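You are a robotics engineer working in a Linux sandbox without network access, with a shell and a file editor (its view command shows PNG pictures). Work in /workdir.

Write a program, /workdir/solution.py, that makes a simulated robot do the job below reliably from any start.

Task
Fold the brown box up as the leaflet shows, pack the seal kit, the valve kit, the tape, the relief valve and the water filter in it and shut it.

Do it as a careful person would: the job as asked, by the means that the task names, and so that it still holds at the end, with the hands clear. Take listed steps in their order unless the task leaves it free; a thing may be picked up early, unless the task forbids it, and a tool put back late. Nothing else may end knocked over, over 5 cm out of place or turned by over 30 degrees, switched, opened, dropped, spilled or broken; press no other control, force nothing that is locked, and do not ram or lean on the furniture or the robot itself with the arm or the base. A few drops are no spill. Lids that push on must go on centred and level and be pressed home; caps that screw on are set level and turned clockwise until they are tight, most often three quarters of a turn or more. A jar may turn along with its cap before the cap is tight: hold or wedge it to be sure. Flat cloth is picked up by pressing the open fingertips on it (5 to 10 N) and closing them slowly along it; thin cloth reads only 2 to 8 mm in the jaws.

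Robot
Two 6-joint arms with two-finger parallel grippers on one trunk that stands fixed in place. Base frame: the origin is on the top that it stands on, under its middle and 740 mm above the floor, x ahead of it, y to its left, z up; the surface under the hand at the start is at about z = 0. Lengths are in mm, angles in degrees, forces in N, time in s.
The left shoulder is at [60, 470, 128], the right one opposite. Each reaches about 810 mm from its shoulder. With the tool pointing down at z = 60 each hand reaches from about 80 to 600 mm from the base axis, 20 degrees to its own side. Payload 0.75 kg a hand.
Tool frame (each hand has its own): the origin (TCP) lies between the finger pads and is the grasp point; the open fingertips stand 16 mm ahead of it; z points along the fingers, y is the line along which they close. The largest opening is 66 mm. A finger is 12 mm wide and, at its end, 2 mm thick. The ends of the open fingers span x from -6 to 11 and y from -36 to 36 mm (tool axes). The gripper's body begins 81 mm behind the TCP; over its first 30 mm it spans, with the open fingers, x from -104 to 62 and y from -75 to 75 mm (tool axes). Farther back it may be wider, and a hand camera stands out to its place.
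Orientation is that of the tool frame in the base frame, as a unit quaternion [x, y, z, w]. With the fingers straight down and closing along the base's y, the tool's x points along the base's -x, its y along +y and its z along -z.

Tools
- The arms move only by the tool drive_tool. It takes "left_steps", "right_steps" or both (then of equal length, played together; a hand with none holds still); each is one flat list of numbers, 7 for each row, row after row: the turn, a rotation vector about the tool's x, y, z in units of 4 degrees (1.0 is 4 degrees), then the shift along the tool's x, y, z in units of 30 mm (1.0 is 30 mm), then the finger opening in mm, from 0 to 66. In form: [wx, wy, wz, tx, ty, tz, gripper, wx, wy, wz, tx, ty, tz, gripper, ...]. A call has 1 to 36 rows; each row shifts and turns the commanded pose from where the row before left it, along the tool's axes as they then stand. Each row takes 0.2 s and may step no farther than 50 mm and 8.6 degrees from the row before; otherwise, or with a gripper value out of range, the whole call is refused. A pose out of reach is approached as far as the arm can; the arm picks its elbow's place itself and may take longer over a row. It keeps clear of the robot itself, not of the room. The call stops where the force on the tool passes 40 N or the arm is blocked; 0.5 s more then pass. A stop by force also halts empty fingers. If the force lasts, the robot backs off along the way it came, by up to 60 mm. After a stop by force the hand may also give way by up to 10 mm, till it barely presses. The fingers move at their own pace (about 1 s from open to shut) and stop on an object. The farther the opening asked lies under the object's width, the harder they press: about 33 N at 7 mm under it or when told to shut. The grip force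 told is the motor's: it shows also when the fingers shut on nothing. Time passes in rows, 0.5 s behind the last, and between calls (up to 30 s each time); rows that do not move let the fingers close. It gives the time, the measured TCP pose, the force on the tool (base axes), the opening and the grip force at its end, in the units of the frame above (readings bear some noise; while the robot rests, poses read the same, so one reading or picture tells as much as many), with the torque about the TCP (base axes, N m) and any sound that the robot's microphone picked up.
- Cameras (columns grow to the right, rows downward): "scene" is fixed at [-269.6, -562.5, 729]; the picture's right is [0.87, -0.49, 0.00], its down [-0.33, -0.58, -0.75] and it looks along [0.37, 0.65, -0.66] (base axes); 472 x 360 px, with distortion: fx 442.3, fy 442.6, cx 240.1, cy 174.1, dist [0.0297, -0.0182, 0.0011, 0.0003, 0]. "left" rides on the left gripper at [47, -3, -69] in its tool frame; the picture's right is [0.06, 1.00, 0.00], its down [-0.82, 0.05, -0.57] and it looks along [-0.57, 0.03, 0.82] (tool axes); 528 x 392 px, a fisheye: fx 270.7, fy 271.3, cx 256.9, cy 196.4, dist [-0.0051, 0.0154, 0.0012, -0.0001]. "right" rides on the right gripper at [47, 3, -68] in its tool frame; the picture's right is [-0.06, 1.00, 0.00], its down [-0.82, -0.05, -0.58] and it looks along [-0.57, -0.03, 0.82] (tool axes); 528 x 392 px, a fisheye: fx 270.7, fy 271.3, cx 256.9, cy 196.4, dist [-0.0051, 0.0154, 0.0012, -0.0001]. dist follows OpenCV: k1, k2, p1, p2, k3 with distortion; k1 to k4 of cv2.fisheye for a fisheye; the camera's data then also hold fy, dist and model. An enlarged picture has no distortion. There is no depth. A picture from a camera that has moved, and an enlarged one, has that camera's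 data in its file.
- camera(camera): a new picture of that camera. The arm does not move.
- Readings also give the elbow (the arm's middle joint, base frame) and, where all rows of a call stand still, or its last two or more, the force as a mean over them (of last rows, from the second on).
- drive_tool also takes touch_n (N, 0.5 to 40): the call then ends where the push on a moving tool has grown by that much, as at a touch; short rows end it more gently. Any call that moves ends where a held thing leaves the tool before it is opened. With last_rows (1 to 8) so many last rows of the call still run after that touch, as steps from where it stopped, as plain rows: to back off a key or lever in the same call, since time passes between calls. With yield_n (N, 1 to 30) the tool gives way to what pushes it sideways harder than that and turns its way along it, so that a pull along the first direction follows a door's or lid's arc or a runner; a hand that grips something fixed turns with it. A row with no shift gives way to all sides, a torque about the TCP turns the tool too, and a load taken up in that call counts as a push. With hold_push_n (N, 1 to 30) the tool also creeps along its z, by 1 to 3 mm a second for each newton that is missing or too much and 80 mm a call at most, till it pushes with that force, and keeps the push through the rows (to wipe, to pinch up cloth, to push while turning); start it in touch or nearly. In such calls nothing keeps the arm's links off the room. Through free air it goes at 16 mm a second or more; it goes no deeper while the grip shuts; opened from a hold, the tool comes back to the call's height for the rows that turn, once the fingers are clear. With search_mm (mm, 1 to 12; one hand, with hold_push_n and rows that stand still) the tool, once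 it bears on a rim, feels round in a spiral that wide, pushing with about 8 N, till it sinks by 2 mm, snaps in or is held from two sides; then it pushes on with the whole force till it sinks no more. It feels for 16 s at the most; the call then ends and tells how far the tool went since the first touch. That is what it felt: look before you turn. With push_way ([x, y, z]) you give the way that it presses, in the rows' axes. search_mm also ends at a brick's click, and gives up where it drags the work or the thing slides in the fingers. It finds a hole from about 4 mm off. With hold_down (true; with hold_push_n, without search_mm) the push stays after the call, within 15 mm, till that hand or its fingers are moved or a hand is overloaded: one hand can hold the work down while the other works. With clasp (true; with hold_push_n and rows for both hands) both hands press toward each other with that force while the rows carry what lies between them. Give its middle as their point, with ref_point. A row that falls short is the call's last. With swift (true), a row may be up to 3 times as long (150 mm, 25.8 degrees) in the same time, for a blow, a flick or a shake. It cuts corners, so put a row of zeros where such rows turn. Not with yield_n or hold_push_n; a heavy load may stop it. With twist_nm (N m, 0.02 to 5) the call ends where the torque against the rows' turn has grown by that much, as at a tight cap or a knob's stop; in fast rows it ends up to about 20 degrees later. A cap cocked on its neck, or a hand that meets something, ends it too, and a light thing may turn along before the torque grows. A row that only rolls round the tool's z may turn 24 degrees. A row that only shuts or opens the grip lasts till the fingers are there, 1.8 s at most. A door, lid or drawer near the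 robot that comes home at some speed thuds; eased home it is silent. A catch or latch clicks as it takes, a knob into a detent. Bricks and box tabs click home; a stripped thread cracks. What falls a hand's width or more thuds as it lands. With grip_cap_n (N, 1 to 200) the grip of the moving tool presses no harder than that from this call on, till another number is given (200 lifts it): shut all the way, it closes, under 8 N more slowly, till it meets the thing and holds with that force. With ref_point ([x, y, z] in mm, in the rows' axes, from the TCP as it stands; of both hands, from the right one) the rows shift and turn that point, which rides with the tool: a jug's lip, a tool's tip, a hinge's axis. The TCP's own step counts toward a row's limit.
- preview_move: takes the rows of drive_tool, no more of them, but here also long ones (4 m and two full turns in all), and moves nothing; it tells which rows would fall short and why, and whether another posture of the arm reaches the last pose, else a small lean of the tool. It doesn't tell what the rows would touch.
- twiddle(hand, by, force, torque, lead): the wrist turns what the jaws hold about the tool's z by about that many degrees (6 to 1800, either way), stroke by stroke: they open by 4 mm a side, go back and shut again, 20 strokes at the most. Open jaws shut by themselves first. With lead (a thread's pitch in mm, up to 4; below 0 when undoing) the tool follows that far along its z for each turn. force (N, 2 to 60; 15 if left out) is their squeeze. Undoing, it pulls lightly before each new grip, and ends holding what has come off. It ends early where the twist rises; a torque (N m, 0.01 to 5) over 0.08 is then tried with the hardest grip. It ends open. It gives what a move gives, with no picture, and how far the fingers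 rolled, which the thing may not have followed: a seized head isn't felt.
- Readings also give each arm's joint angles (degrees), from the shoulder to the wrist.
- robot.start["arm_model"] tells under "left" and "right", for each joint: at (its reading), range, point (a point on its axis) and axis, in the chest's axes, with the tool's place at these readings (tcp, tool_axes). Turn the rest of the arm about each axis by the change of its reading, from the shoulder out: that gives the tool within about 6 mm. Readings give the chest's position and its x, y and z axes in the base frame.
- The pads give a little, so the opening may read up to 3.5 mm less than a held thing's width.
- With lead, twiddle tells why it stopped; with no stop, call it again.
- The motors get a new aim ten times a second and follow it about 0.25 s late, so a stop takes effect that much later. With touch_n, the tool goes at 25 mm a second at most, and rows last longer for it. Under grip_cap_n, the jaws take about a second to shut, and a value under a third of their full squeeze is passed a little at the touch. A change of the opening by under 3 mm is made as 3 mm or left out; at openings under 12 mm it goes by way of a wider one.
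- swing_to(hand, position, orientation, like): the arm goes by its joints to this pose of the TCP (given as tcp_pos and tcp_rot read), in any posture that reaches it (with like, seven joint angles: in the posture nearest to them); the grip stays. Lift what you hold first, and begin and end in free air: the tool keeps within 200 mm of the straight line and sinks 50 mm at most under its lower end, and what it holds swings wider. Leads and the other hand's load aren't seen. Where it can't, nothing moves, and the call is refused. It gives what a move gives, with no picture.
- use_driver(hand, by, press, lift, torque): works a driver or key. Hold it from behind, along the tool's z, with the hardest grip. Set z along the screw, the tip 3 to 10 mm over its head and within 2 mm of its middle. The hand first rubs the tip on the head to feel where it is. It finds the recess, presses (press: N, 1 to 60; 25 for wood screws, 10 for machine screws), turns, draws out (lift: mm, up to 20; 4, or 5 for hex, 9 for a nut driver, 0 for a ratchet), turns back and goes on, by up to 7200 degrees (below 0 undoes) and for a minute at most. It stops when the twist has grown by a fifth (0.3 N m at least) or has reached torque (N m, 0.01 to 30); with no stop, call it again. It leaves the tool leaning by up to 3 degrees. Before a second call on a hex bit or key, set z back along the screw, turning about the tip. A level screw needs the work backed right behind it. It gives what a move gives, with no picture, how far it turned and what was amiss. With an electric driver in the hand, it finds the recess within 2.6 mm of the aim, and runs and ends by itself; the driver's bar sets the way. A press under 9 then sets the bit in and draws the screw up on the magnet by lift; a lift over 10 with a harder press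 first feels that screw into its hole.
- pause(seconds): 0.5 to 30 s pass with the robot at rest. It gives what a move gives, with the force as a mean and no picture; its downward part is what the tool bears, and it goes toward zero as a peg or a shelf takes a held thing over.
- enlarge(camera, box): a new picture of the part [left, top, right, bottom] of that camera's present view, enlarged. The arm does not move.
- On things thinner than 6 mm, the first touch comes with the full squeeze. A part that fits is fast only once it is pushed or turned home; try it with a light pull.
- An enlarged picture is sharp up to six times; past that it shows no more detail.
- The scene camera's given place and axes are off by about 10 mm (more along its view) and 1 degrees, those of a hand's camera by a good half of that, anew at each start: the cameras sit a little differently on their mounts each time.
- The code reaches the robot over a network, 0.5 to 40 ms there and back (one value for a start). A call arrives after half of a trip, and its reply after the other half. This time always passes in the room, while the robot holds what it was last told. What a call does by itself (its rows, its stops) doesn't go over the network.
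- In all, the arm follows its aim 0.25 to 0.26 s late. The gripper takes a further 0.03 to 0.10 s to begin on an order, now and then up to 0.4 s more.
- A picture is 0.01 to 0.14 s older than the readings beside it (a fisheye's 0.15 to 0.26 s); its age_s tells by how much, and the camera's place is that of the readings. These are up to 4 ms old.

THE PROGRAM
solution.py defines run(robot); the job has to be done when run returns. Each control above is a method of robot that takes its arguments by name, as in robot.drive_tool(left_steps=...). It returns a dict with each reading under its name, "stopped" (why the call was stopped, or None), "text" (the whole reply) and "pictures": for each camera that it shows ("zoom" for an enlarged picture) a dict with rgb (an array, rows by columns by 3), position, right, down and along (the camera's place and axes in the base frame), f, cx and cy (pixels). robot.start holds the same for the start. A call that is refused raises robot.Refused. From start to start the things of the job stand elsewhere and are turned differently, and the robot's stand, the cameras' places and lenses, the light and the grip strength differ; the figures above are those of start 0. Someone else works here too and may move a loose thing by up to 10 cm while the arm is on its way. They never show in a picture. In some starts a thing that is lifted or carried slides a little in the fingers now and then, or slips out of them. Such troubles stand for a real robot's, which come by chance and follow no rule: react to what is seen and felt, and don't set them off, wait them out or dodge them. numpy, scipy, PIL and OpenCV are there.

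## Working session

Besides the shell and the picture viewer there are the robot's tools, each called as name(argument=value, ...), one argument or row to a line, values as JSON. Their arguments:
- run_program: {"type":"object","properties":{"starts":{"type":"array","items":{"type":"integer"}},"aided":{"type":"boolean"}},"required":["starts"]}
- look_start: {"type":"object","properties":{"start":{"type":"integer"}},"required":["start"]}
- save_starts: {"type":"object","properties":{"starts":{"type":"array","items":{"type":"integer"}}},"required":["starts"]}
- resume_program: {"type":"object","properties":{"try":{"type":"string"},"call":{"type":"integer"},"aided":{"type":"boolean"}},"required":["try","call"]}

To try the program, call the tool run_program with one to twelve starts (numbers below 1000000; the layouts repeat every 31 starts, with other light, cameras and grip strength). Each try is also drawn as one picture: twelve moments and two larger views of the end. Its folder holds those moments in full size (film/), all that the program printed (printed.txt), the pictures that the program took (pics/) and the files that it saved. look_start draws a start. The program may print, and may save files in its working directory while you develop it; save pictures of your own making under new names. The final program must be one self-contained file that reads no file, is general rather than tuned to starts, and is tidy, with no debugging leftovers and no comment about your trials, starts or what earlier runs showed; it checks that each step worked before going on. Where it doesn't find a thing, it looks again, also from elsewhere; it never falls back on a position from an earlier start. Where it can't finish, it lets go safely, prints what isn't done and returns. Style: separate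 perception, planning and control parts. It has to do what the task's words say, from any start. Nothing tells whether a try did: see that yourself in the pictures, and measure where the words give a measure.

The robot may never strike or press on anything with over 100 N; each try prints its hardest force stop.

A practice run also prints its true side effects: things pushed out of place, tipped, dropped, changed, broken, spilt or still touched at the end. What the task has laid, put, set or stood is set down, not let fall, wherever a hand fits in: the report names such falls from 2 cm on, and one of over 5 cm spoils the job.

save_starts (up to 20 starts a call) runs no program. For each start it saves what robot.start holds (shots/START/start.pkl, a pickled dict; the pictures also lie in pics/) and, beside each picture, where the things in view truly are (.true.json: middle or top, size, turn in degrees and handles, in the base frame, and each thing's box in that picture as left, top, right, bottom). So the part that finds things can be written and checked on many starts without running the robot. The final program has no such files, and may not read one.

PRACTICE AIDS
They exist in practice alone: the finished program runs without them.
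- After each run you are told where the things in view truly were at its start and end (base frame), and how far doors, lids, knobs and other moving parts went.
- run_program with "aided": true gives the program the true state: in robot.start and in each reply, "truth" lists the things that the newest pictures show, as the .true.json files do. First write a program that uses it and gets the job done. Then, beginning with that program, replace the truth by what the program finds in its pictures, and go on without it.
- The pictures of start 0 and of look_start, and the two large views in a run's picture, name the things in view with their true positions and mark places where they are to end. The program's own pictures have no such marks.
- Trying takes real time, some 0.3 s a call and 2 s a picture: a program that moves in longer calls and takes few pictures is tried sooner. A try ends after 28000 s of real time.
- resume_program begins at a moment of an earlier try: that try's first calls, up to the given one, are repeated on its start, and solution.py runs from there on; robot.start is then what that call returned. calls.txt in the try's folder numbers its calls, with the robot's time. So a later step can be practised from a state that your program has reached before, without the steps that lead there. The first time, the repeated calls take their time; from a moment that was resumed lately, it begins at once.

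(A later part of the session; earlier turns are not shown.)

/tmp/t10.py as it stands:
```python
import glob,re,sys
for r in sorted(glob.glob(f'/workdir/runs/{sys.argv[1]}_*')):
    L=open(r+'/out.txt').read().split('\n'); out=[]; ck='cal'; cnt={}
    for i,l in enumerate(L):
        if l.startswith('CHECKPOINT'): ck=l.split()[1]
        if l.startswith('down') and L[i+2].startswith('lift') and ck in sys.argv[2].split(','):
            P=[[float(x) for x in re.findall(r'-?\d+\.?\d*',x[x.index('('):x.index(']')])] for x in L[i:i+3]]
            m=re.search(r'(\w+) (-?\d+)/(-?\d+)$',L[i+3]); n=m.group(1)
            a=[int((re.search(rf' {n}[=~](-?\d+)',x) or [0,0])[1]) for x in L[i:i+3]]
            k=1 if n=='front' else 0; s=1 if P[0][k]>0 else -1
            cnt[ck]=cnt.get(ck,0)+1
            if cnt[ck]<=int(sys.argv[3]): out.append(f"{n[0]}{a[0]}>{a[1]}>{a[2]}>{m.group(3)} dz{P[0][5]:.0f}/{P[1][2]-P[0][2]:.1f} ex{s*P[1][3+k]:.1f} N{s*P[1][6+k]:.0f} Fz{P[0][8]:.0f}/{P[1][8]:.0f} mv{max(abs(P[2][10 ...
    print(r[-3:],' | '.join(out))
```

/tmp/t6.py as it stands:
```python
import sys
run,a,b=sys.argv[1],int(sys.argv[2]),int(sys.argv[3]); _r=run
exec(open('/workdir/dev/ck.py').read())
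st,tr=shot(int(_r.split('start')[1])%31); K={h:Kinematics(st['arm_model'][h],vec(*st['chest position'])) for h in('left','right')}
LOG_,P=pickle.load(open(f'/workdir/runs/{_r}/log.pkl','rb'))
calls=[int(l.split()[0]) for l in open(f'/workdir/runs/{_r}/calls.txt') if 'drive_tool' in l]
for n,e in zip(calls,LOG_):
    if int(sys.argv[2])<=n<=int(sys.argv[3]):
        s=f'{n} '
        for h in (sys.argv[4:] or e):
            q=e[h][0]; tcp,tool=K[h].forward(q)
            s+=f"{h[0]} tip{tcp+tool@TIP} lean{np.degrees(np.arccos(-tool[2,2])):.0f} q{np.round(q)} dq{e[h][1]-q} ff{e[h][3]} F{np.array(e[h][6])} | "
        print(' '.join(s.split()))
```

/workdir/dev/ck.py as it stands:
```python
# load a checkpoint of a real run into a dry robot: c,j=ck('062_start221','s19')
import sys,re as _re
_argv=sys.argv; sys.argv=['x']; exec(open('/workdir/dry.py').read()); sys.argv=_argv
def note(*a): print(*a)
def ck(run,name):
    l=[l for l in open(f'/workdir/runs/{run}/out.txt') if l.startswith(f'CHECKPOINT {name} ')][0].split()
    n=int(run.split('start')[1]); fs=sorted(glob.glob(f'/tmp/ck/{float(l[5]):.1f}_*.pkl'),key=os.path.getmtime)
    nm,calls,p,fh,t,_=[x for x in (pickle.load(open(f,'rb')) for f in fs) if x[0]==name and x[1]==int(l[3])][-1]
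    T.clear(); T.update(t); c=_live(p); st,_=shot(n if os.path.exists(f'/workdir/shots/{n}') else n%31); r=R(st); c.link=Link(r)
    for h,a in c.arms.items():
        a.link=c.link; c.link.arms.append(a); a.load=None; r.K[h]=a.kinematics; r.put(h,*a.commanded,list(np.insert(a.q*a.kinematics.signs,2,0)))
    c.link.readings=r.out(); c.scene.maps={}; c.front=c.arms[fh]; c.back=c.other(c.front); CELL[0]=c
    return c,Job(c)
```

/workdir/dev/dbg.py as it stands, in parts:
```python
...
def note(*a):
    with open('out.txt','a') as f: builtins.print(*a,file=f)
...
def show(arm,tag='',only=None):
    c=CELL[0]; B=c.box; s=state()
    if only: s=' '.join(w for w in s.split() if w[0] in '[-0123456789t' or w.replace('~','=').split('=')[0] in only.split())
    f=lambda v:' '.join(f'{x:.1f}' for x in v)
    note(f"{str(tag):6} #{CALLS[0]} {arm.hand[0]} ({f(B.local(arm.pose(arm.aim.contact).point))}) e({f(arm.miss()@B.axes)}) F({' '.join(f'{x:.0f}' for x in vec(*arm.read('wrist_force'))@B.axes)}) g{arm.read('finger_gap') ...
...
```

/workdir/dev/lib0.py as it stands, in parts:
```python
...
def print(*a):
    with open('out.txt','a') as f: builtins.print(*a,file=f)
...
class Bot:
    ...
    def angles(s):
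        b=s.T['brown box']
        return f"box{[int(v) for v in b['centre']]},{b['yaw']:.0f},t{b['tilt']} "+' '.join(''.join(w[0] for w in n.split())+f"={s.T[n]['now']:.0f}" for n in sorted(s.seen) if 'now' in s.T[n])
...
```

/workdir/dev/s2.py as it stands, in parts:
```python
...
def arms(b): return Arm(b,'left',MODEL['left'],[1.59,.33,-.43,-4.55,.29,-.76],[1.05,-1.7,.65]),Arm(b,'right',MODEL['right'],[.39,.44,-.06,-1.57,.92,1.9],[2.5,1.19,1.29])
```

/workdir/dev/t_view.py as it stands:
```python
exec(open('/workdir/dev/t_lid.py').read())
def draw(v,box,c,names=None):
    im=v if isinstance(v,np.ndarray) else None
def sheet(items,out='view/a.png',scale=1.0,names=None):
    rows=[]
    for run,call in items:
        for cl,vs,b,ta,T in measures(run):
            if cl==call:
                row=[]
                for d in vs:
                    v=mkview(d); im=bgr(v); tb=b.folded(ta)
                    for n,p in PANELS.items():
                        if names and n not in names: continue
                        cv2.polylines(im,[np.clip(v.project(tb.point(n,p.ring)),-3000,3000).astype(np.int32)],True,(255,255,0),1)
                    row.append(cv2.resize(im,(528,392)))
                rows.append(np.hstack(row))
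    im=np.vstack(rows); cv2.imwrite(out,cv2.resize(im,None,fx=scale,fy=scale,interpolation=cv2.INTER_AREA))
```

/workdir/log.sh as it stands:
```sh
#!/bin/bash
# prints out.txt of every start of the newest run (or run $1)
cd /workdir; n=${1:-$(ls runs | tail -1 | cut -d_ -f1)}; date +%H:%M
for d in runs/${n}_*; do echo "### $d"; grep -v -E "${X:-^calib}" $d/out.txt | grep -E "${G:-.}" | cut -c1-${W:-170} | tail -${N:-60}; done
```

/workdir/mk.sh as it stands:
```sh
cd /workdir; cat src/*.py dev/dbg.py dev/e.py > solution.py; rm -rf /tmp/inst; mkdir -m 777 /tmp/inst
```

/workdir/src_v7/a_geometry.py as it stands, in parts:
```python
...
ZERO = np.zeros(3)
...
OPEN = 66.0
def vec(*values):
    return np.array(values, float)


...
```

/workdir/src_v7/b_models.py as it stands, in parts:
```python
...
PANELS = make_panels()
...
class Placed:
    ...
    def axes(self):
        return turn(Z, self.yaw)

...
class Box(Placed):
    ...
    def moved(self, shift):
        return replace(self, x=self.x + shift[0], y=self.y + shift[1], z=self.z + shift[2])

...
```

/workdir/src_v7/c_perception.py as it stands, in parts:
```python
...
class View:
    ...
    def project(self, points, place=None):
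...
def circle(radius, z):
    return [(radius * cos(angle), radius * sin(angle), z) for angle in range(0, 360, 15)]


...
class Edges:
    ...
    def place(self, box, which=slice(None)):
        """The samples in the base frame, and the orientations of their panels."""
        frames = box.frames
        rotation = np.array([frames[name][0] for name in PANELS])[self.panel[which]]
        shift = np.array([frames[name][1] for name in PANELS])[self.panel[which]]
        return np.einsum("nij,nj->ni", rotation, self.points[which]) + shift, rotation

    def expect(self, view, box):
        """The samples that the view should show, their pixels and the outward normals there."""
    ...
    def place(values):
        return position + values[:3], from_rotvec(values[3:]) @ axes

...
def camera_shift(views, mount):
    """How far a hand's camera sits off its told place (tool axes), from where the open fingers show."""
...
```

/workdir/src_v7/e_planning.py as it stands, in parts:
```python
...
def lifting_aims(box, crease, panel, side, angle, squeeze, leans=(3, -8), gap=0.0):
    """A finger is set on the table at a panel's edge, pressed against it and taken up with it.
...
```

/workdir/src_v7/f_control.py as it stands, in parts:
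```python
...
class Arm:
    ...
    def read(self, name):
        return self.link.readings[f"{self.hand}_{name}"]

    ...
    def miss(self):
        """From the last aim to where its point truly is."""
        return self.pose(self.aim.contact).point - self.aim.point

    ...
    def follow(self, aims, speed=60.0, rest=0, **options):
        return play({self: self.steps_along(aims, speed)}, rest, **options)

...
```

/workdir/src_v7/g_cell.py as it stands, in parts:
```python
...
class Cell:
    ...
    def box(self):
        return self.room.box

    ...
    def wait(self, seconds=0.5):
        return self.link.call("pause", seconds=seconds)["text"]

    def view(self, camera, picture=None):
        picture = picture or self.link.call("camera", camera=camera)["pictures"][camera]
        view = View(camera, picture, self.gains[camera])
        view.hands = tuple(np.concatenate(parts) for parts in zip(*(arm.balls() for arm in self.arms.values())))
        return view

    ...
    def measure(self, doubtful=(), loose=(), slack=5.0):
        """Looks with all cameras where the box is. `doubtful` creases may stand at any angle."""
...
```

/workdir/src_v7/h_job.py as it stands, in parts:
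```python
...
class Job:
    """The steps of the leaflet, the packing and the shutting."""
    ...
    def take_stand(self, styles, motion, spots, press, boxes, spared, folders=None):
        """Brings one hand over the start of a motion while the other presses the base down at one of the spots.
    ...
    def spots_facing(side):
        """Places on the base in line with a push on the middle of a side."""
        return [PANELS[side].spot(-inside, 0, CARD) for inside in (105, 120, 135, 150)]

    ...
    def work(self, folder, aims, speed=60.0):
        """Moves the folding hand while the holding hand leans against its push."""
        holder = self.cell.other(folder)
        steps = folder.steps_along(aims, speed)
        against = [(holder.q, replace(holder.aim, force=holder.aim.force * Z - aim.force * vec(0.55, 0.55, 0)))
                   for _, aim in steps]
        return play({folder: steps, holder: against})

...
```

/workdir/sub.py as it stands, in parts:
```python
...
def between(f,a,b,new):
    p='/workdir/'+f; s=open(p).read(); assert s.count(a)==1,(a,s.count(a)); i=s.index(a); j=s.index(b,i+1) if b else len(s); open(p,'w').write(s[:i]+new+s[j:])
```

```bash
cd /workdir && python3 - <<'E'
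from sub import *
between('src/c_perception.py','    brightness = np.percentile([view.rgb.max(-1)','    return best','''    lights = [np.log(view.rgb.max(-1) + 15).astype(np.float32) for view in views]
    best = ZERO
    for step, reach, grown, most in ((1.5, 27, 1.0, 0.5), (0.4, 2.4, 0.5, 1), (0.1, 0.6, 0.3, 1)):
        steps = np.arange(-reach, reach + 0.01, step)
        shifts = best + np.stack(np.meshgrid(steps, steps, steps), -1).reshape(-1, 1, 3)
        outside, inside = (views[0].project(border(side * grown) - shifts, mount).astype(np.float32)
                           .reshape(len(steps) ** 2, -1, 2) for side in (1, -1))
        contrast = sum(np.clip(cv2.remap(light, outside, None, cv2.INTER_LINEAR)
                               - cv2.remap(light, inside, None, cv2.INTER_LINEAR), 0, most) for light in lights)
        best = shifts[contrast.reshape(len(shifts), 2, -1).mean(2).prod(1).argmax(), 0]
''')
E
./mk.sh; cat > /tmp/t11.py <<'E'
exec(open('/workdir/dev/ck.py').read())
def border(grown=0):
    backs = np.linspace(1.5, 16, 6)
    one = np.array([(7.75 + 0.25 * d + grown, 1.5 + 0.41 * d, 16 - d + grown) for d in backs]+ [(x, -1.4 * grown, 16) for x in np.linspace(-1, 7, 6)]+ [(-1.75 - 0.35 * d, 0.1 * d - 1.5 * grown, 16 - d) for d in backs]) + OPEN / 2 * Y
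    return np.vstack([one, one * vec(1, -1, 1)])
rows=[]
r120=sorted(glob.glob('/workdir/runs/*start120'))[-1].split('/')[-1]
for run,h in(('068_start331','left'),('068_start321','left'),(r120,'left'),(r120,'right')):
    c,j=ck(run,'cal'); LOG_,P=pickle.load(open(f'/workdir/runs/{run}/log.pkl','rb'))
    vs=[]
    for d,*_ in P[:10]:
        if d['camera']==h: v=object.__new__(View); v.__dict__.update(d); v.rgb=v.rgb.astype(np.float32); vs.append(v)
    br=np.percentile([v.rgb.max(-1) for v in vs],60,axis=0); im=cv2.cvtColor(cv2.resize(np.clip(br*1.6,0,255).astype(np.uint8),None,fx=1.5,fy=1.5,interpolation=cv2.INTER_CUBIC),cv2.COLOR_GRAY2BGR)
    a=c.arms[h]; s=camera_shift(vs,a.mount); print(run,s)
    for p in vs[0].project(border()-s,a.mount): cv2.circle(im,tuple(((p+.5)*1.5).astype(int)),1,(0,0,255),-1)
    rows.append(im[120:480,60:740])
cv2.imwrite('/workdir/view/a.png',np.vstack([np.hstack(rows[:2]),np.hstack(rows[2:])]))
E
python3 /tmp/t11.py
```

```text
068_start331 [ 1.2  0.3 -2.8]
068_start321 [  5.7  10.  -14.4]
062_start120 [-13.5  -5.3   7. ]
062_start120 [-7.8  1.4  8.4]
```

View /workdir/view/a.png

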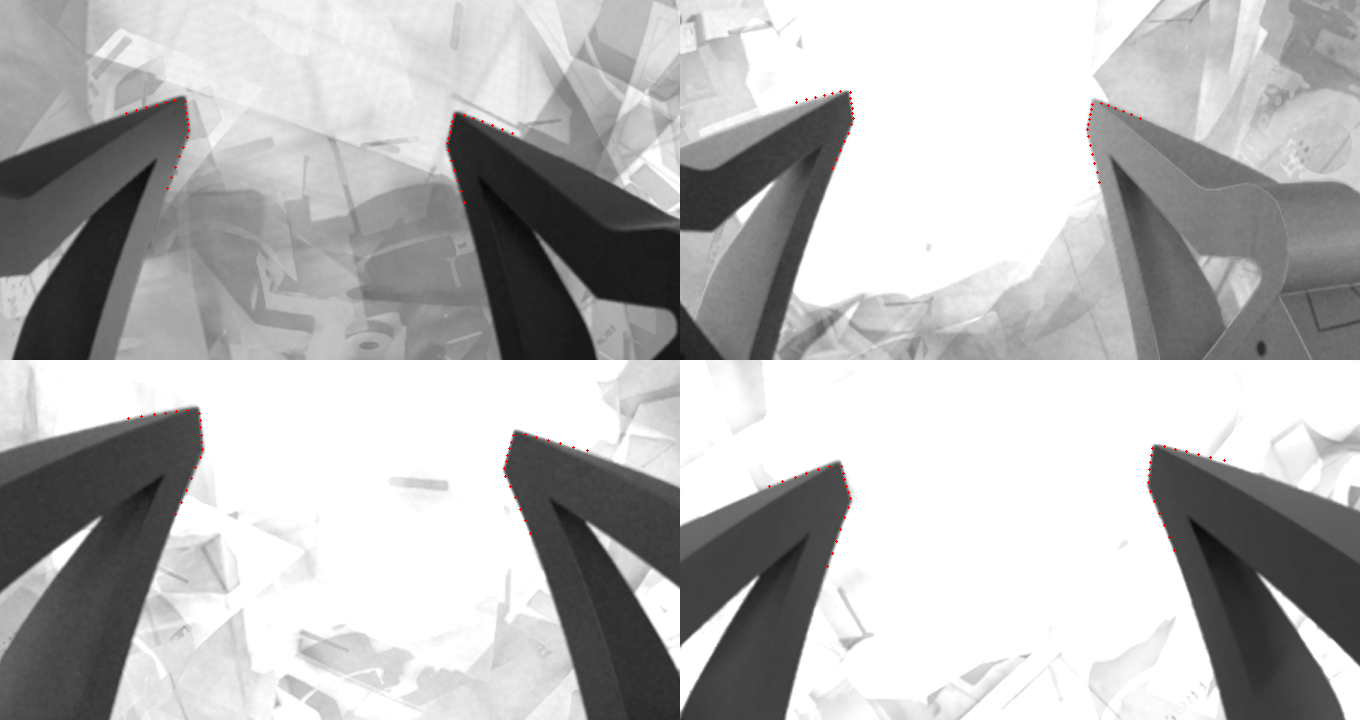

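```bash
cd /workdir && grep -E "^(down|push|lift|CHECK)" runs/068_start335/out.txt | sed -n 1,18p | sed -E 's/ r[bf]e[=~][-0-9]+//g' | cut -c1-110; cat dev/e.py; cp dev/e.py /tmp/e_full.py; cat > dev/e.py <<'E'
def exp(c,at):
    j=Job(c); j.steps()[1].place(); name='left side'; out=j.box.axes@vec(*PANELS[name].outward,0)
    def motion(side):
        aims=lifting_aims(j.box,name,name,side,50,(19,15))
        return [aims[0].moved(28*Z),*aims[::3],aims[6].moved(-36*out)]
    f,side=j.take_stand((1,-1),motion,j.spots_facing(name),27,[j.box],[],[c.back])
    c.measure()
    for sq,leans in(((19,19),(3,-8)),((19,19),(-8,-8)),((19,19),(8,8)),((25,25),(3,-8)),((19,19),(-16,-16)),((14,14),(0,0))):
        note('VAR',sq,leans,side)
        aims=lifting_aims(j.box,name,name,side,14,sq,leans)
        f.follow([aims[0].moved(5*Z),aims[0]]); level=np.clip(f.miss()[2],-2,3)*Z; show(f,'down','ls')
        A=[replace(a,point=a.point+level) for a in aims]
        for part in(A[1:2],A[2:4],A[4:6],A[6:8],A[8:]):
            j.work(f,part); show(f,'p','ls'); 
        c.wait(2); show(f,'wait','ls')
        j.work(f,[A[-1].moved(12*out),A[0].moved(8*Z+5*out)]); c.measure([name])
        if c.box.angles[name]<4: j.expect({name:0})
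E
./mk.sh
```

```text
CHECKPOINT cal call 28 t 54.2 [70 169 18] 
down   #52 l (166.9 3.1 -0.1) e(0.1 3.1 -0.1) F(-2 3 15) g0 [52 167 18] 
push   #53 l (159.4 1.7 0.4) e(-0.4 1.7 0.5) F(16 -4 0) g0 [52 167 18] 
lift   #54 l (126.1 1.5 38.3) e(-15.8 1.5 -2.9) F(2 -1 -4) g0 [52 167 18] rs=5
down   #60 l (167.3 2.1 1.1) e(0.3 2.1 0.0) F(-1 1 17) g0 [52 167 18] rs=5
push   #61 l (160.0 1.5 1.4) e(0.2 1.5 0.3) F(16 -2 0) g0 [52 167 18] rs=5
lift   #62 l (138.6 1.5 41.2) e(-3.3 1.5 -0.1) F(7 1 -1) g0 [52 167 18] rs=56
down   #68 l (167.2 2.6 5.4) e(-0.2 2.6 0.0) F(-1 2 14) g0 [52 167 18] rs=24
push   #69 l (161.2 2.1 6.5) e(1.6 2.1 1.1) F(17 -3 4) g0 [52 167 18] rs=26
lift   #70 l (132.1 1.7 39.1) e(-9.8 1.7 -2.3) F(4 -1 -5) g0 [52 167 18] rs=72
down   #76 l (166.1 3.5 -2.1) e(-0.2 3.5 -0.0) F(0 2 11) g0 [52 167 18] rs=34
push   #77 l (159.7 2.8 1.4) e(0.0 2.8 3.4) F(17 0 8) g0 [52 167 18] rs=39
lift   #78 l (131.3 1.5 40.0) e(-10.6 1.5 -1.3) F(4 0 -4) g0 [52 166 18] rs=70
CHECKPOINT s0 call 109 t 162.8 [52 167 18] rs=93
down   #135 l (-167.0 -0.1 1.7) e(-0.2 -0.1 1.7) F(-1 0 15) g0 [137 209 -2] rs=92
push   #136 l (-157.1 0.6 2.2) e(2.6 0.6 0.6) F(-16 -5 -3) g0 [138 208 -3] rs=92 ls=1
lift   #137 l (-127.8 -0.1 42.5) e(14.1 -0.1 -0.6) F(-1 1 -4) g0 [133 208 -2] rs=92
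down   #143 l (-167.2 0.6 4.1) e(-0.1 0.6 1.7) F(3 4 16) g0 [133 208 -2] rs=92
def exp(c,at):
    j=go(c,at,int(os.environ.get('UP',99)))
```

resume_program(
  try="068_start335",
  call=109,
  aided=true,
)

```text
start 335: the program ran to its end; ended at 266 s after 97 calls; force stops 0; side effects: kit box is still touched; picture: runs/069_start335/film.png
truly, at the start (base frame, mm): brown box middle [70.0, 169.0, 2.0], turned 18.0 degrees; seal kit middle [3.0, -170.0, 22.0], turned -3.0 degrees; brown box inside top [69.0, 170.0, 3.0], turned 18.0 degrees; valve kit middle [2.0, -270.0, 22.0], turned 2.0 degrees; tape middle [103.0, -171.0, 21.0], turned -91.0 degrees; relief valve middle [107.0, -271.0, 23.0], turned -91.0 degrees; water filter middle [192.0, -223.0, 23.0], turned -1.0 degrees; box leaflet middle [377.0, 38.0, 133.0], turned -95.0 degrees; brown box right front ear middle [229.0, 108.0, 2.0], turned to -0.0 degrees (shut 90.0, open 0.0); brown box inner wall middle [122.0, 9.0, 2.0], turned to -0.0 degrees (shut 90.0, open 0.0); brown box wall top middle [113.0, 37.0, 2.0], turned to -0.0 degrees (shut 90.0, open 0.0); brown box front wall middle [103.0, 66.0, 2.0], turned to -0.0 degrees (shut 90.0, open 0.0); brown box right side middle [196.0, 210.0, 2.0], turned to 0.0 degrees (shut 90.0, open 0.0); spares board middle [87.0, -221.0, 6.0], turned -91.0 degrees; brown box left front ear middle [-23.0, 25.0, 2.0], turned to -0.0 degrees (shut 90.0, open 0.0); brown box right back ear middle [163.0, 312.0, 2.0], turned to 0.0 degrees (shut 90.0, open 0.0)
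truly, at the end (base frame, mm): brown box middle [138.0, 208.0, 2.0], turned -2.0 degrees; seal kit middle [3.0, -170.0, 22.0], turned -3.0 degrees; brown box inside top [138.0, 210.0, 3.0], turned -2.0 degrees; valve kit middle [2.0, -270.0, 22.0], turned 2.0 degrees; tape middle [103.0, -171.0, 21.0], turned -91.0 degrees; relief valve middle [107.0, -271.0, 23.0], turned -91.0 degrees; brown box left side middle [5.0, 213.0, 4.0], turned to 5.9 degrees (shut 90.0, open 0.0); brown box right side middle [244.0, 204.0, 28.0], turned to 90.7 degrees (shut 90.0, open 0.0); brown box front wall middle [134.0, 100.0, 2.0], turned to 0.1 degrees (shut 90.0, open 0.0); brown box left front ear middle [1.0, 106.0, 4.0], turned to 0.1 degrees (shut 90.0, open 0.0); brown box back wall middle [143.0, 316.0, 2.0], turned to 0.1 degrees (shut 90.0, open 0.0); brown box left back ear middle [10.0, 321.0, 4.0], turned to 0.3 degrees (shut 90.0, open 0.0); brown box wall top middle [133.0, 70.0, 2.0], turned to -0.0 degrees (shut 90.0, open 0.0); brown box right front ear middle [258.0, 102.0, 28.0], turned to -38.0 degrees (shut 90.0, open 0.0); brown box right back ear middle [266.0, 304.0, 28.0], turned to -38.0 degrees (shut 90.0, open 0.0); brown box inner wall middle [131.0, 40.0, 2.0], turned to -0.0 degrees (shut 90.0, open 0.0)
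truly, parts that move: brown box right front ear turns from 90 (shut) to 0 (open) degrees: -0 at the start, -70.2 to -0 on the way, -38 at the end; brown box inner wall turns from 90 (shut) to 0 (open) degrees: -0 at the start, -0 to -0 on the way, -0 at the end; brown box wall top turns from 90 (shut) to 0 (open) degrees: -0 at the start, -0 to -0 on the way, -0 at the end; brown box front wall turns from 90 (shut) to 0 (open) degrees: -0 at the start, -0 to 0.2 on the way, 0.1 at the end; brown box right side turns from 90 (shut) to 0 (open) degrees: 0 at the start, 0 to 158.4 on the way, 90.7 at the end; brown box left front ear turns from 90 (shut) to 0 (open) degrees: -0 at the start, -0 to 0.2 on the way, 0.1 at the end; brown box right back ear turns from 90 (shut) to 0 (open) degrees: 0 at the start, -70.1 to 0.1 on the way, -38 at the end; brown box back wall turns from 90 (shut) to 0 (open) degrees: -0 at the start, -0 to 0.3 on the way, 0.1 at the end
```

```bash
cd /workdir && W=100 N=70 X="^(meas|RES|calib)" ./log.sh; grep -E "^meas.*[rl]s " runs/068_start335/out.txt | head -12 | awk '{printf "%s %s | ",$2,$NF}'
```

```text
01:29
### runs/069_start335
berth [133. 213.  -2.] 14
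way [ 90.1 190.    7.8] 14
slid   #117 l (192.8 -23.0 35.7) e(-0.9 -4.8 2.3) F(-1 5 0) g2 [137 208 -2 t1] rs=94 rbe=-38 rfe=-38
pair 14.3 16.6 13.6
VAR (19, 19) (3, -8) -1
down   #135 l (-166.8 -0.1 1.4) e(-0.0 -0.1 1.4) F(1 2 14) g0 [137 208 -2]
p      #136 l (-157.0 -0.0 3.5) e(2.7 -0.0 2.0) F(-15 -6 -1) g0 [138 207 -2] ls=2
p      #137 l (-156.6 0.8 5.9) e(3.2 0.8 1.2) F(-15 -4 -3) g0 [138 207 -2] ls=5
p      #138 l (-156.1 0.7 9.2) e(3.4 0.7 1.2) F(-16 -5 -2) g0 [138 207 -3] ls=8
p      #139 l (-155.5 0.8 12.0) e(3.6 0.8 0.8) F(-14 -3 -4) g0 [138 207 -3] ls=12
p      #140 l (-138.3 -0.6 14.6) e(20.2 -0.6 0.2) F(-2 -5 -3) g0 [134 208 -2]
wait   #141 l (-138.2 -0.2 14.6) e(20.3 -0.2 0.2) F(-1 -4 -2) g0 [133 208 -2]
VAR (19, 19) (-8, -8) -1
down   #147 l (-166.3 0.8 1.2) e(0.5 0.8 1.2) F(1 1 13) g0 [133 208 -2]
p      #148 l (-157.8 0.2 1.4) e(2.0 0.2 0.2) F(-16 -5 -3) g0 [133 208 -2]
p      #149 l (-157.2 0.1 5.7) e(2.5 0.1 1.3) F(-13 1 -5) g0 [133 208 -2] ls=5
p      #150 l (-156.5 0.0 9.2) e(3.0 0.0 1.5) F(-12 2 -6) g0 [133 208 -2] ls=9
p      #151 l (-156.0 -0.2 12.1) e(3.1 -0.2 1.1) F(-12 3 -7) g0 [133 207 -2] ls=12
p      #152 l (-155.2 -0.2 14.7) e(3.4 -0.2 0.5) F(-12 2 0) g0 [133 207 -2] ls=15
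wait   #153 l (-155.1 -0.5 15.1) e(3.5 -0.5 0.9) F(-11 2 -0) g0 [133 207 -2] ls=15
VAR (19, 19) (8, 8) -1
down   #159 l (-167.3 -1.5 2.0) e(-0.6 -1.5 2.0) F(0 4 15) g0 [133 207 -2] ls=1
p      #160 l (-156.4 -0.7 2.6) e(3.4 -0.7 0.7) F(-16 -4 -0) g0 [134 207 -2] ls=1
p      #161 l (-155.7 -0.6 7.5) e(4.1 -0.6 2.3) F(-12 2 -5) g0 [134 207 -2] ls=7
p      #162 l (-155.5 -0.7 10.6) e(4.0 -0.7 2.1) F(-12 1 -4) g0 [134 207 -2] ls=10
p      #163 l (-154.8 -0.6 13.5) e(4.4 -0.6 1.8) F(-12 3 -6) g0 [134 207 -2] ls=14
p      #164 l (-154.1 -0.6 16.7) e(4.5 -0.6 1.8) F(-12 1 -6) g0 [134 207 -2] ls=17
wait   #165 l (-153.9 -0.6 17.2) e(4.6 -0.6 2.3) F(-12 0 -4) g0 [134 207 -2] ls=18
VAR (25, 25) (3, -8) -1
down   #171 l (-165.0 -1.1 1.4) e(1.7 -1.1 1.4) F(-0 2 19) g0 [134 207 -2] ls=3
p      #172 l (-155.4 -0.2 3.1) e(4.3 -0.2 1.8) F(-19 -1 -0) g0 [136 207 -2] ls=5
p      #173 l (-154.2 0.1 7.2) e(5.6 0.1 2.5) F(-19 -3 -0) g0 [137 207 -3] ls=9
p      #174 l (-154.0 0.0 9.0) e(5.5 0.0 1.1) F(-18 -3 -2) g0 [137 207 -3] ls=12
p      #175 l (-153.1 0.2 12.5) e(6.0 0.2 1.4) F(-18 -4 -0) g0 [137 207 -3] ls=15
p      #176 l (-152.1 0.1 16.5) e(6.5 0.1 2.2) F(-17 -5 -1) g0 [137 207 -3] ls=20
wait   #177 l (-151.9 0.0 16.6) e(6.7 0.0 2.3) F(-18 -4 0) g0 [137 207 -3] ls=20
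VAR (19, 19) (-16, -16) -1
down   #183 l (-164.3 0.0 7.5) e(0.9 0.0 0.3) F(2 2 13) g0 [137 208 -3] ls=7
p      #184 l (-158.7 -0.1 7.6) e(0.8 -0.1 0.0) F(-17 -3 -1) g0 [137 208 -3] ls=7
p      #185 l (-158.1 -0.3 10.1) e(1.2 -0.3 1.1) F(-14 3 -2) g0 [137 208 -3] ls=10
p      #186 l (-157.3 -0.4 11.9) e(1.8 -0.4 1.5) F(-13 5 -3) g0 [138 208 -3] ls=12
p      #187 l (-156.6 -1.0 13.8) e(2.2 -1.0 2.0) F(-13 4 -4) g0 [138 208 -2] ls=14
p      #188 l (-156.3 -1.0 14.6) e(2.3 -1.0 1.4) F(-13 4 -4) g0 [138 208 -2] ls=15
wait   #189 l (-156.2 -1.2 15.0) e(2.4 -1.2 1.8) F(-13 4 -3) g0 [138 207 -2] ls=15
VAR (14, 14) (0, 0) -1
down   #195 l (-167.5 -0.9 8.0) e(-0.3 -0.9 1.5) F(1 3 14) g0 [138 208 -2] ls=6
p      #196 l (-157.4 -1.0 8.7) e(2.2 -1.0 0.7) F(-12 -6 -1) g0 [138 208 -2] ls=7
p      #197 l (-156.5 -1.1 12.1) e(2.8 -1.1 2.5) F(-9 0 -3) g0 [138 208 -2] ls=11
p      #198 l (-156.0 -1.4 13.3) e(3.1 -1.4 2.1) F(-8 1 -3) g0 [138 208 -2] ls=12
p      #199 l (-155.8 -1.4 14.8) e(3.1 -1.4 1.9) F(-9 2 -4) g0 [138 208 -2] ls=14
p      #200 l (-155.1 -1.2 16.8) e(3.4 -1.2 2.3) F(-8 2 -5) g0 [138 208 -2] ls=16
wait   #201 l (-154.9 -1.3 17.1) e(3.6 -1.3 2.6) F(-9 2 -4) g0 [138 208 -2] ls=16
real 261 cpu 9 [138 208 -2] rs=91 rbe=-38 rfe=-38 ls=6
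#59 1/5 | #67 6/24 | #75 -2/34 | #84 37/38 | #107 92/93 | #142 3/0 | #150 2/0 | #158 2/0 | #166 3/0 | #175 -0/0 | #194 3/0 | #202 5/0 | 
```

```bash
cd /workdir && python3 /tmp/t6.py 068_start328 45 48 left; python3 /tmp/t6.py 068_start329 53 56 left | head -3;  python3 /tmp/t10.py 068_start328 cal 20 2>/dev/null;  python3 /tmp/t10.py 068 cal 20 2>/dev/null | grep ^328 | tr '|' '\n' | awk '{printf "%s %s %s|",$1,$3,$4}'; python3 -c "
import cv2,numpy as np,glob
f=sorted(glob.glob('runs/068_start328/film/*'));print(f[3:6])
ims=[cv2.resize(cv2.imread(n)[60:340,120:520],None,fx=1.7,fy=1.7,interpolation=cv2.INTER_CUBIC) for n in f[3:5]]
cv2.imwrite('view/a.png',np.hstack(ims))"
```

```text
45 l tip[219.1 114.7 1. ] lean3 q[ -64. 18. 108. -3. 55. -135.] dq[-0.4 0.6 0.1 -0.1 -0.5 0.2] ff[ 0. 0. -10.] F[ 0.7 1.7 16.3] |
46 l tip[210. 116. 1.1] lean3 q[ -65. 18. 109. -3. 55. -137.] dq[-3.6 -0.9 1.2 -1.4 1.3 0.2] ff[-17.9 6.5 -7. ] F[ 19.1 -10.8 0.1] |
47 l tip[180. 133. 31.2] lean6 q[ -73. 8. 117. 7. 54. -149.] dq[-1.3 -1.6 -0.2 -0.3 -0.3 -0.3] ff[-12. 4.3 -8.9] F[ 3.9 2.2 -1.4] |
48 l tip[220.5 111.7 17.3] lean5 q[ -67. 14. 112. 4. 50. -143.] dq[ 0.4 -0.2 -1. -0.2 0.2 0.1] ff[0. 0. 0.] F[-2.1 5.2 0.4] |
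53 l tip[249. 160.6 29.6] lean3 q[-58. 10. 115. -1. 53. 30.] dq[-0.1 -0.2 -0.9 -0. 0.1 0. ] ff[0. 0. 0.] F[-2.7 3.5 0.8] |
328 dz1/0.2 ex-1.8|r0>0>0>0 ex-2.5 N21|r0>0>1>1 ex-2.8 N20|r1>1>1>1 ex-2.5 N19|r1>1>3>3 ex-2.1 N19|r3>5>4>4 ex-2.2 N18|r4>4>5>5 ex-2.0 N18|r6>7>5>5 ex-1.6 N20|r5>5>5>5 ex-1.9 N20|r5>6>5>5 ex-2.0 N20|r5>6>5>5 ex-1.8 N19|r5>6>7>7 ex-1.1 N20|r7>8>8>8 ex-2.1 N19|r8>8>7>7 ex-1.7 N18|r7>9>7>7 ex-2.0 N19|r7>9>9>9 ex-1.3 N19|r9>11>10>10 ex-1.8 N19|r10>12>10>10 ex-1.9 N19|r10>13>10>10 ex-1.9 N18|['runs/068_start328/film/03_66s.png', 'runs/068_start328/film/04_90s.png', 'runs/068_start328/film/05_108s.png']
```

View /workdir/view/a.png

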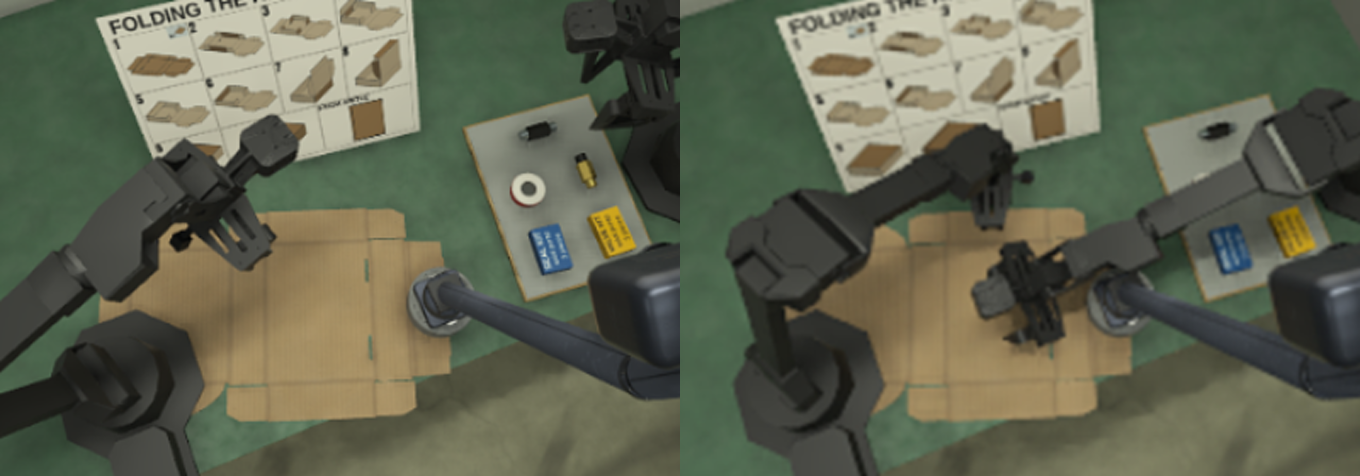

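```bash
cd /workdir && grep -E "^(down|push|lift|CHECK|ready)" runs/067_start328/out.txt | sed -n 1,12p | sed -E 's/ r[bf]e[=~][-0-9]+//g' | cut -c1-100; grep -E "^(CHECK|ready)" runs/068_start328/out.txt | cut -c1-60; cat > dev/e.py <<'E'
def exp(c,at):
    j=Job(c); j.steps()[0].place(); name='right side'; out=j.box.axes@vec(*PANELS[name].outward,0)
    def motion(side):
        aims=lifting_aims(j.box,name,name,side,50,(19,15))
        return [aims[0].moved(28*Z),*aims[::3],aims[6].moved(-36*out)]
    f,side=j.take_stand((1,-1),motion,j.spots_facing(name),27,[j.box],[],[c.back])
    c.measure()
    for sq,leans,ang in(((19,19),(-8,-8),28),((19,19),(8,8),40),((19,19),(8,8),50)):
        note('VAR',sq,leans,side)
        aims=lifting_aims(j.box,name,name,side,ang,sq,leans)
        f.follow([aims[0].moved(5*Z),aims[0]]); level=np.clip(f.miss()[2],-2,3)*Z; show(f,'down','rs')
        A=[replace(a,point=a.point+level) for a in aims]
        A[1]=replace(A[1],force=A[1].force-7*Z)
        for part in(A[1:2],A[2:3],A[3:4],A[4:5],A[5:6],A[6:8],A[8:]):
            j.work(f,part); show(f,'p','rs'); 
        j.work(f,[A[-1].moved(12*out),A[4].moved(12*out)]); c.measure([name])
E
./mk.sh
```

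```text
ready [-0.9  1.3  0.4] ('leaflet', array([1.9, 1.3, 0.2])) ('board', array([-0.1,  1.1,  0.1]))
CHECKPOINT cal call 37 t 90.5 [60 172 -20] 
down   #62 l (166.5 0.9 0.6) e(-0.3 0.9 0.6) F(-1 1 16) g0 [75 169 -19] 
push   #63 l (156.8 -0.5 0.8) e(-3.0 -0.5 0.2) F(19 -3 -2) g0 [75 169 -19] 
lift   #64 l (120.3 -0.3 31.8) e(-21.6 -0.3 -10.1) F(4 -4 -3) g0 [75 169 -19] 
down   #70 l (166.9 1.2 0.7) e(0.1 1.2 0.3) F(-3 1 18) g0 [75 169 -19] 
push   #71 l (157.6 -0.3 1.0) e(-2.2 -0.3 0.3) F(20 -4 -1) g0 [75 169 -19] 
lift   #72 l (121.8 0.2 31.6) e(-20.0 0.2 -10.1) F(4 -5 -0) g0 [75 168 -19] 
down   #78 l (166.0 0.7 1.5) e(-1.0 0.7 0.4) F(0 -0 14) g0 [75 168 -19] 
push   #79 l (157.2 -0.8 1.8) e(-2.5 -0.8 0.2) F(17 -2 -0) g0 [75 168 -19] 
lift   #80 l (120.9 -0.2 32.4) e(-20.9 -0.2 -9.4) F(4 -4 -2) g0 [75 169 -19] 
down   #86 l (166.6 1.0 0.8) e(-0.1 1.0 0.7) F(-4 2 14) g0 [75 169 -19] 
ready [-2.1  0.5  0.2] ('leaflet', array([ 0.4, -1.3,  0.1])
CHECKPOINT cal call 32 t 72.0 [60 172 -20] 
```

resume_program(
  try="068_start328",
  call=32,
  aided=true,
)

```text
start 328: the program ran to its end; ended at 124 s after 51 calls; force stops 0; side effects: kit box is still touched; picture: runs/070_start328/film.png
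truly, at the start (base frame, mm): brown box middle [60.0, 172.0, 2.0], turned -20.0 degrees; seal kit middle [13.0, -190.0, 22.0], turned -8.0 degrees; brown box inside top [60.0, 174.0, 3.0], turned -20.0 degrees; valve kit middle [3.0, -289.0, 22.0], turned -3.0 degrees; tape middle [112.0, -200.0, 21.0], turned -96.0 degrees; relief valve middle [107.0, -300.0, 23.0], turned -96.0 degrees; water filter middle [197.0, -259.0, 23.0], turned -6.0 degrees; brown box right lid wing middle [247.0, 333.0, 2.0], turned to 0.0 degrees (shut 90.0, open 0.0); brown box lid flap middle [164.0, 464.0, 2.0], turned to 0.0 degrees (shut 90.0, open 0.0); brown box lid middle [131.0, 371.0, 2.0], turned to 0.0 degrees (shut 90.0, open 0.0); brown box right back ear middle [221.0, 229.0, 2.0], turned to 0.0 degrees (shut 90.0, open 0.0); box leaflet middle [395.0, 109.0, 133.0], turned -97.0 degrees; spares board middle [92.0, -248.0, 6.0], turned -96.0 degrees; brown box back wall middle [96.0, 274.0, 2.0], turned to -0.0 degrees (shut 90.0, open 0.0); brown box left lid wing middle [16.0, 416.0, 2.0], turned to 0.0 degrees (shut 90.0, open 0.0); orange t-shirt middle [616.0, -284.0, 46.0], its own corners (two of the hem, then the upper outer ends) [[518.0, -241.0, 2.0], [550.0, -260.0, 1.0], [520.0, -324.0, 30.0], [520.0, -309.0, 4.0]], the middle of its top edge [675.0, -305.0, 79.0], 12% lying open
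truly, at the end (base frame, mm): brown box middle [54.0, 175.0, 2.0], turned -18.0 degrees; seal kit middle [13.0, -190.0, 22.0], turned -8.0 degrees; brown box inside top [54.0, 176.0, 3.0], turned -18.0 degrees; valve kit middle [3.0, -289.0, 22.0], turned -3.0 degrees; water filter middle [197.0, -259.0, 23.0], turned -6.0 degrees; brown box right side middle [180.0, 133.0, 7.0], turned to 12.5 degrees (shut 90.0, open 0.0); brown box front wall middle [20.0, 72.0, 2.0], turned to 0.0 degrees (shut 90.0, open 0.0); brown box back wall middle [87.0, 278.0, 2.0], turned to 0.1 degrees (shut 90.0, open 0.0); brown box right back ear middle [213.0, 236.0, 7.0], turned to 0.0 degrees (shut 90.0, open 0.0); brown box right front ear middle [146.0, 31.0, 7.0], turned to 0.1 degrees (shut 90.0, open 0.0); brown box left side middle [-73.0, 216.0, 2.0], turned to 0.2 degrees (shut 90.0, open 0.0); brown box wall top middle [11.0, 44.0, 2.0], turned to -0.0 degrees (shut 90.0, open 0.0); brown box inner wall middle [1.0, 16.0, 2.0], turned to 0.0 degrees (shut 90.0, open 0.0); brown box left front ear middle [-106.0, 114.0, 2.0], turned to 0.1 degrees (shut 90.0, open 0.0); box leaflet middle [395.0, 109.0, 133.0], turned -97.0 degrees; brown box left back ear middle [-39.0, 318.0, 2.0], turned to 0.0 degrees (shut 90.0, open 0.0)
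truly, parts that move: brown box right lid wing turns from 90 (shut) to 0 (open) degrees: 0 at the start, 0 to 0 on the way, 0 at the end; brown box lid flap turns from 90 (shut) to 0 (open) degrees: 0 at the start, 0 to 0 on the way, 0 at the end; brown box lid turns from 90 (shut) to 0 (open) degrees: 0 at the start, 0 to 0 on the way, 0 at the end; brown box right back ear turns from 90 (shut) to 0 (open) degrees: 0 at the start, 0 to 0 on the way, 0 at the end; brown box back wall turns from 90 (shut) to 0 (open) degrees: -0 at the start, -0 to 0.1 on the way, 0.1 at the end; brown box left lid wing turns from 90 (shut) to 0 (open) degrees: 0 at the start, 0 to 0 on the way, 0 at the end; brown box right side turns from 90 (shut) to 0 (open) degrees: 0 at the start, 0 to 33.2 on the way, 12.5 at the end; brown box right front ear turns from 90 (shut) to 0 (open) degrees: -0 at the start, -0 to 0.2 on the way, 0.1 at the end
```

```bash
cd /workdir && W=100 N=70 X="^(meas|RES|calib)" ./log.sh
```

```text
01:35
### runs/070_start328
pair 3.6 15.8 4.4
VAR (19, 19) (-8, -8) -1
down   #45 l (165.3 2.3 0.2) e(-1.4 2.3 0.2) F(-2 3 17) g0 [60 172 -20]
p      #46 l (160.7 2.4 0.7) e(1.0 2.4 0.5) F(24 -4 5) g0 [60 171 -20]
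  ! ['left hand out of reach, approached as far as the arm can: row 3 (row 3: the arm would meet the
p      #47 l (159.0 4.8 0.8) e(-0.8 4.8 -2.6) F(16 2 -5) g0 [59 171 -20]
p      #48 l (158.8 4.7 0.8) e(-0.7 4.7 -5.9) F(16 3 -6) g0 [59 171 -19]
p      #49 l (158.6 4.5 0.8) e(-0.5 4.5 -9.1) F(17 3 -6) g0 [59 171 -19]
p      #50 l (158.0 5.2 0.8) e(-0.6 5.2 -12.3) F(19 -0 -6) g0 [59 171 -19]
p      #51 l (156.3 6.2 2.0) e(-0.4 6.2 -17.4) F(19 -1 -11) g0 [58 171 -19] rs=1
p      #52 l (152.7 8.1 5.9) e(-1.5 8.1 -19.4) F(23 -5 -12) g0 [56 170 -19]
VAR (19, 19) (8, 8) -1
down   #58 l (171.4 3.5 3.0) e(4.2 3.5 0.9) F(-5 7 34) g0 [56 170 -19]
p      #59 l (165.1 2.0 3.2) e(5.4 2.0 0.2) F(17 1 18) g0 [60 169 -19]
p      #60 l (164.0 2.0 3.4) e(4.4 2.0 -4.0) F(13 4 -0) g0 [63 169 -19] rs=1
p      #61 l (163.6 1.8 4.8) e(4.6 1.8 -6.9) F(17 3 -2) g0 [63 170 -19] rs=2
p      #62 l (163.4 1.8 6.5) e(5.3 1.8 -9.5) F(19 1 -4) g0 [63 170 -19] rs=4
p      #63 l (162.7 1.8 10.2) e(6.0 1.8 -10.0) F(20 -1 -4) g0 [63 170 -19] rs=8
p      #64 l (160.1 2.1 19.2) e(7.0 2.1 -9.0) F(23 -5 -0) g0 [62 170 -19] rs=18
p      #65 l (152.9 3.7 24.0) e(4.7 3.7 -11.6) F(22 -5 0) g0 [57 172 -19] rs=24
VAR (19, 19) (8, 8) -1
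down   #71 l (172.6 -2.0 7.9) e(4.5 -2.0 1.3) F(-2 2 35) g0 [57 172 -19] rs=7
p      #72 l (164.8 -2.5 8.0) e(5.3 -2.5 0.1) F(17 -1 19) g0 [57 172 -19] rs=7
p      #73 l (158.0 -3.0 8.2) e(-0.8 -3.0 -4.6) F(13 1 1) g0 [57 172 -19] rs=7
p      #74 l (157.8 -2.9 9.7) e(0.2 -2.9 -8.0) F(15 -2 -1) g0 [57 172 -19] rs=8
p      #75 l (156.7 -3.0 13.8) e(0.7 -3.0 -8.6) F(17 -2 -0) g0 [57 172 -19] rs=13
p      #76 l (155.8 -2.9 17.7) e(1.8 -2.9 -9.2) F(18 -5 -1) g0 [57 172 -19] rs=17
p      #77 l (150.9 -0.7 23.0) e(2.2 -0.7 -12.4) F(20 -6 0) g0 [54 174 -18] rs=23
p      #78 l (145.9 -0.1 31.1) e(4.1 -0.1 -11.5) F(20 -7 3) g0 [54 175 -18] rs=33
real 140 cpu 4 [54 175 -18] rs=12
```

```bash
cd /workdir && cp /tmp/e_full.py dev/e.py && ./mk.sh && cat dev/t_lid.py | head -30; grep -n "^class Silhouettes" -A78 src/c_perception.py; python3 - <<'E'
exec(open('/workdir/dev/t_view.py').read())
sheet([('068_start335',67),('068_start335',75)],names=['right side','right front ear','right back ear'],scale=0.9)
E
```

```text
exec(open('/workdir/dev/off.py').read())
NAMES={'front':'front wall','rim':'wall top','inner':'inner wall','back':'back wall','flap':'lid flap','left wing':'left lid wing','right wing':'right lid wing'}
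def measures(run):
    LOG,P=pickle.load(open(f'/workdir/runs/{run}/log.pkl','rb'))
    for i in range(2,len(P)):
        if [p[0]['camera'] for p in P[i-2:i+1]]==['left','right','scene'] and P[i][4]-P[i-2][4]==2:
            T=P[i][2]; seen=set(sum((p[3] for p in P[i-2:i+1]),[]))
            yield P[i][4],[p[0] for p in P[i-2:i+1]],Box(*P[i][1]),{n:T[NAMES.get(n,n)]['now'] for n in HINGES if NAMES.get(n,n) in seen},T
351:class Silhouettes:
352-    """Compares boxes with the brown parts of some views."""
353-
354-    SHRINK = 3
355-
356-    def __init__(self, views):
357-        self.views, self.weights = views, []
358-        for view in views:
359-            brown, lit = view.evidence(BROWN), view.rgb.max(-1) > BROWN.brightness[0]
360-            signs = np.nan_to_num(np.where(brown == 0, -1.0 * lit, np.sign(brown)))
361-            self.weights.append(signs[::self.SHRINK, ::self.SHRINK] / ((signs > 0).sum() / self.SHRINK ** 2 + 2000))
362-
363-    def overlap(self, box):
364-        rings = [box.point(name, panel.ring) for name, panel in PANELS.items()]
365-        total = 0.0
366-        for view, weights in zip(self.views, self.weights):
367-            pixels = np.clip(view.project(np.vstack(rings)) / self.SHRINK, -999, 999)
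368-            covered = np.zeros(weights.shape, np.uint8)
369-            for ring in np.split((16 * pixels).astype(np.int32), np.cumsum([len(ring) for ring in rings[:-1]])):
370-                cv2.fillPoly(covered, [ring], 1, shift=4)
371-            total += (weights * covered).sum()
372-        return total
373-
374-    def scan(self, box, ranges):
375-        """The box with that combination of the creases' angles which suits best."""
376-        def fitness(angles):
377-            change = sum(abs(angle - box.angles[name]) for name, angle in angles.items())
378-            return self.overlap(box.folded(angles)) - change / 1e4
379-
380-        return box.folded(max((dict(zip(ranges, angles)) for angles in itertools.product(*ranges.values())), key=fitness))
381-
382-    def scan_lid(self, box):
383-        """The box with back wall, lid and flap as the views show them, however they stand."""
384-        box = self.scan(box, {"back": range(0, 91, 10), "lid": range(0, 101, 10)})
385-        for step in (4, 4, 2):
386-            box = self.scan(box, {"flap": range(0, 121, 2 * step)})
387-            box = self.scan(box, {name: np.clip(box.angles[name] + step * np.arange(-3, 4), 0, most)
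388-                                  for name, most in (("back", 92), ("lid", 110))})
389-        return box
390-
391-
392-def fit_box(views, box, spreads, reaches=(14, 7, 3)):
393-    """Fits the box's place and creases to the edges in the views.
394-
395-    `spreads` says how far "x", "y", "yaw" and any crease may be off.
396-    """
397-    names = list(spreads)
398-    mean = np.array([box.angles[name] if name in HINGES else getattr(box, name) for name in names])
399-
400-    def shaped(values):
401-        given = dict(zip(names, values))
402-        place = {name: given.pop(name) for name in names if name not in HINGES}
403-        return replace(box, **place).folded(given)
404-
405-    def misses(values):
406-        return np.concatenate([edge_misses(view, shaped(values), f) for view, f in zip(views, found)])
407-
408-    values = mean
409-    for reach in reaches:
410-        found = [EDGES.find(view, shaped(values), reach) for view in views]
411-        values = robust_fit(misses, values, mean, np.array(list(spreads.values())), reach / 5)
412-    return shaped(values)
413-
414-
415-def camera_shift(views, mount):
416-    """How far a hand's camera sits off its told place (tool axes), from where the open fingers show."""
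417-    def border(grown):
418-        backs = np.linspace(1.5, 16, 6)
419-        one = np.array([(7.75 + 0.25 * d + grown, 1.5 + 0.41 * d, 16 - d + grown) for d in backs]
420-                       + [(x, -1.4 * grown, 16) for x in np.linspace(-1, 7, 6)]
421-                       + [(-1.75 - 0.35 * d, 0.1 * d - 1.5 * grown, 16 - d) for d in backs]) + OPEN / 2 * Y
422-        return np.vstack([one, one * vec(1, -1, 1)])
423-
424-    lights = [np.log(view.rgb.max(-1) + 15).astype(np.float32) for view in views]
425-    best = ZERO
426-    for step, reach, grown, most in ((1.5, 27, 1.0, 0.5), (0.4, 2.4, 0.5, 1), (0.1, 0.6, 0.3, 1)):
427-        steps = np.arange(-reach, reach + 0.01, step)
428-        shifts = best + np.stack(np.meshgrid(steps, steps, steps), -1).reshape(-1, 1, 3)
429-        outside, inside = (views[0].project(border(side * grown) - shifts, mount).astype(np.float32)
```

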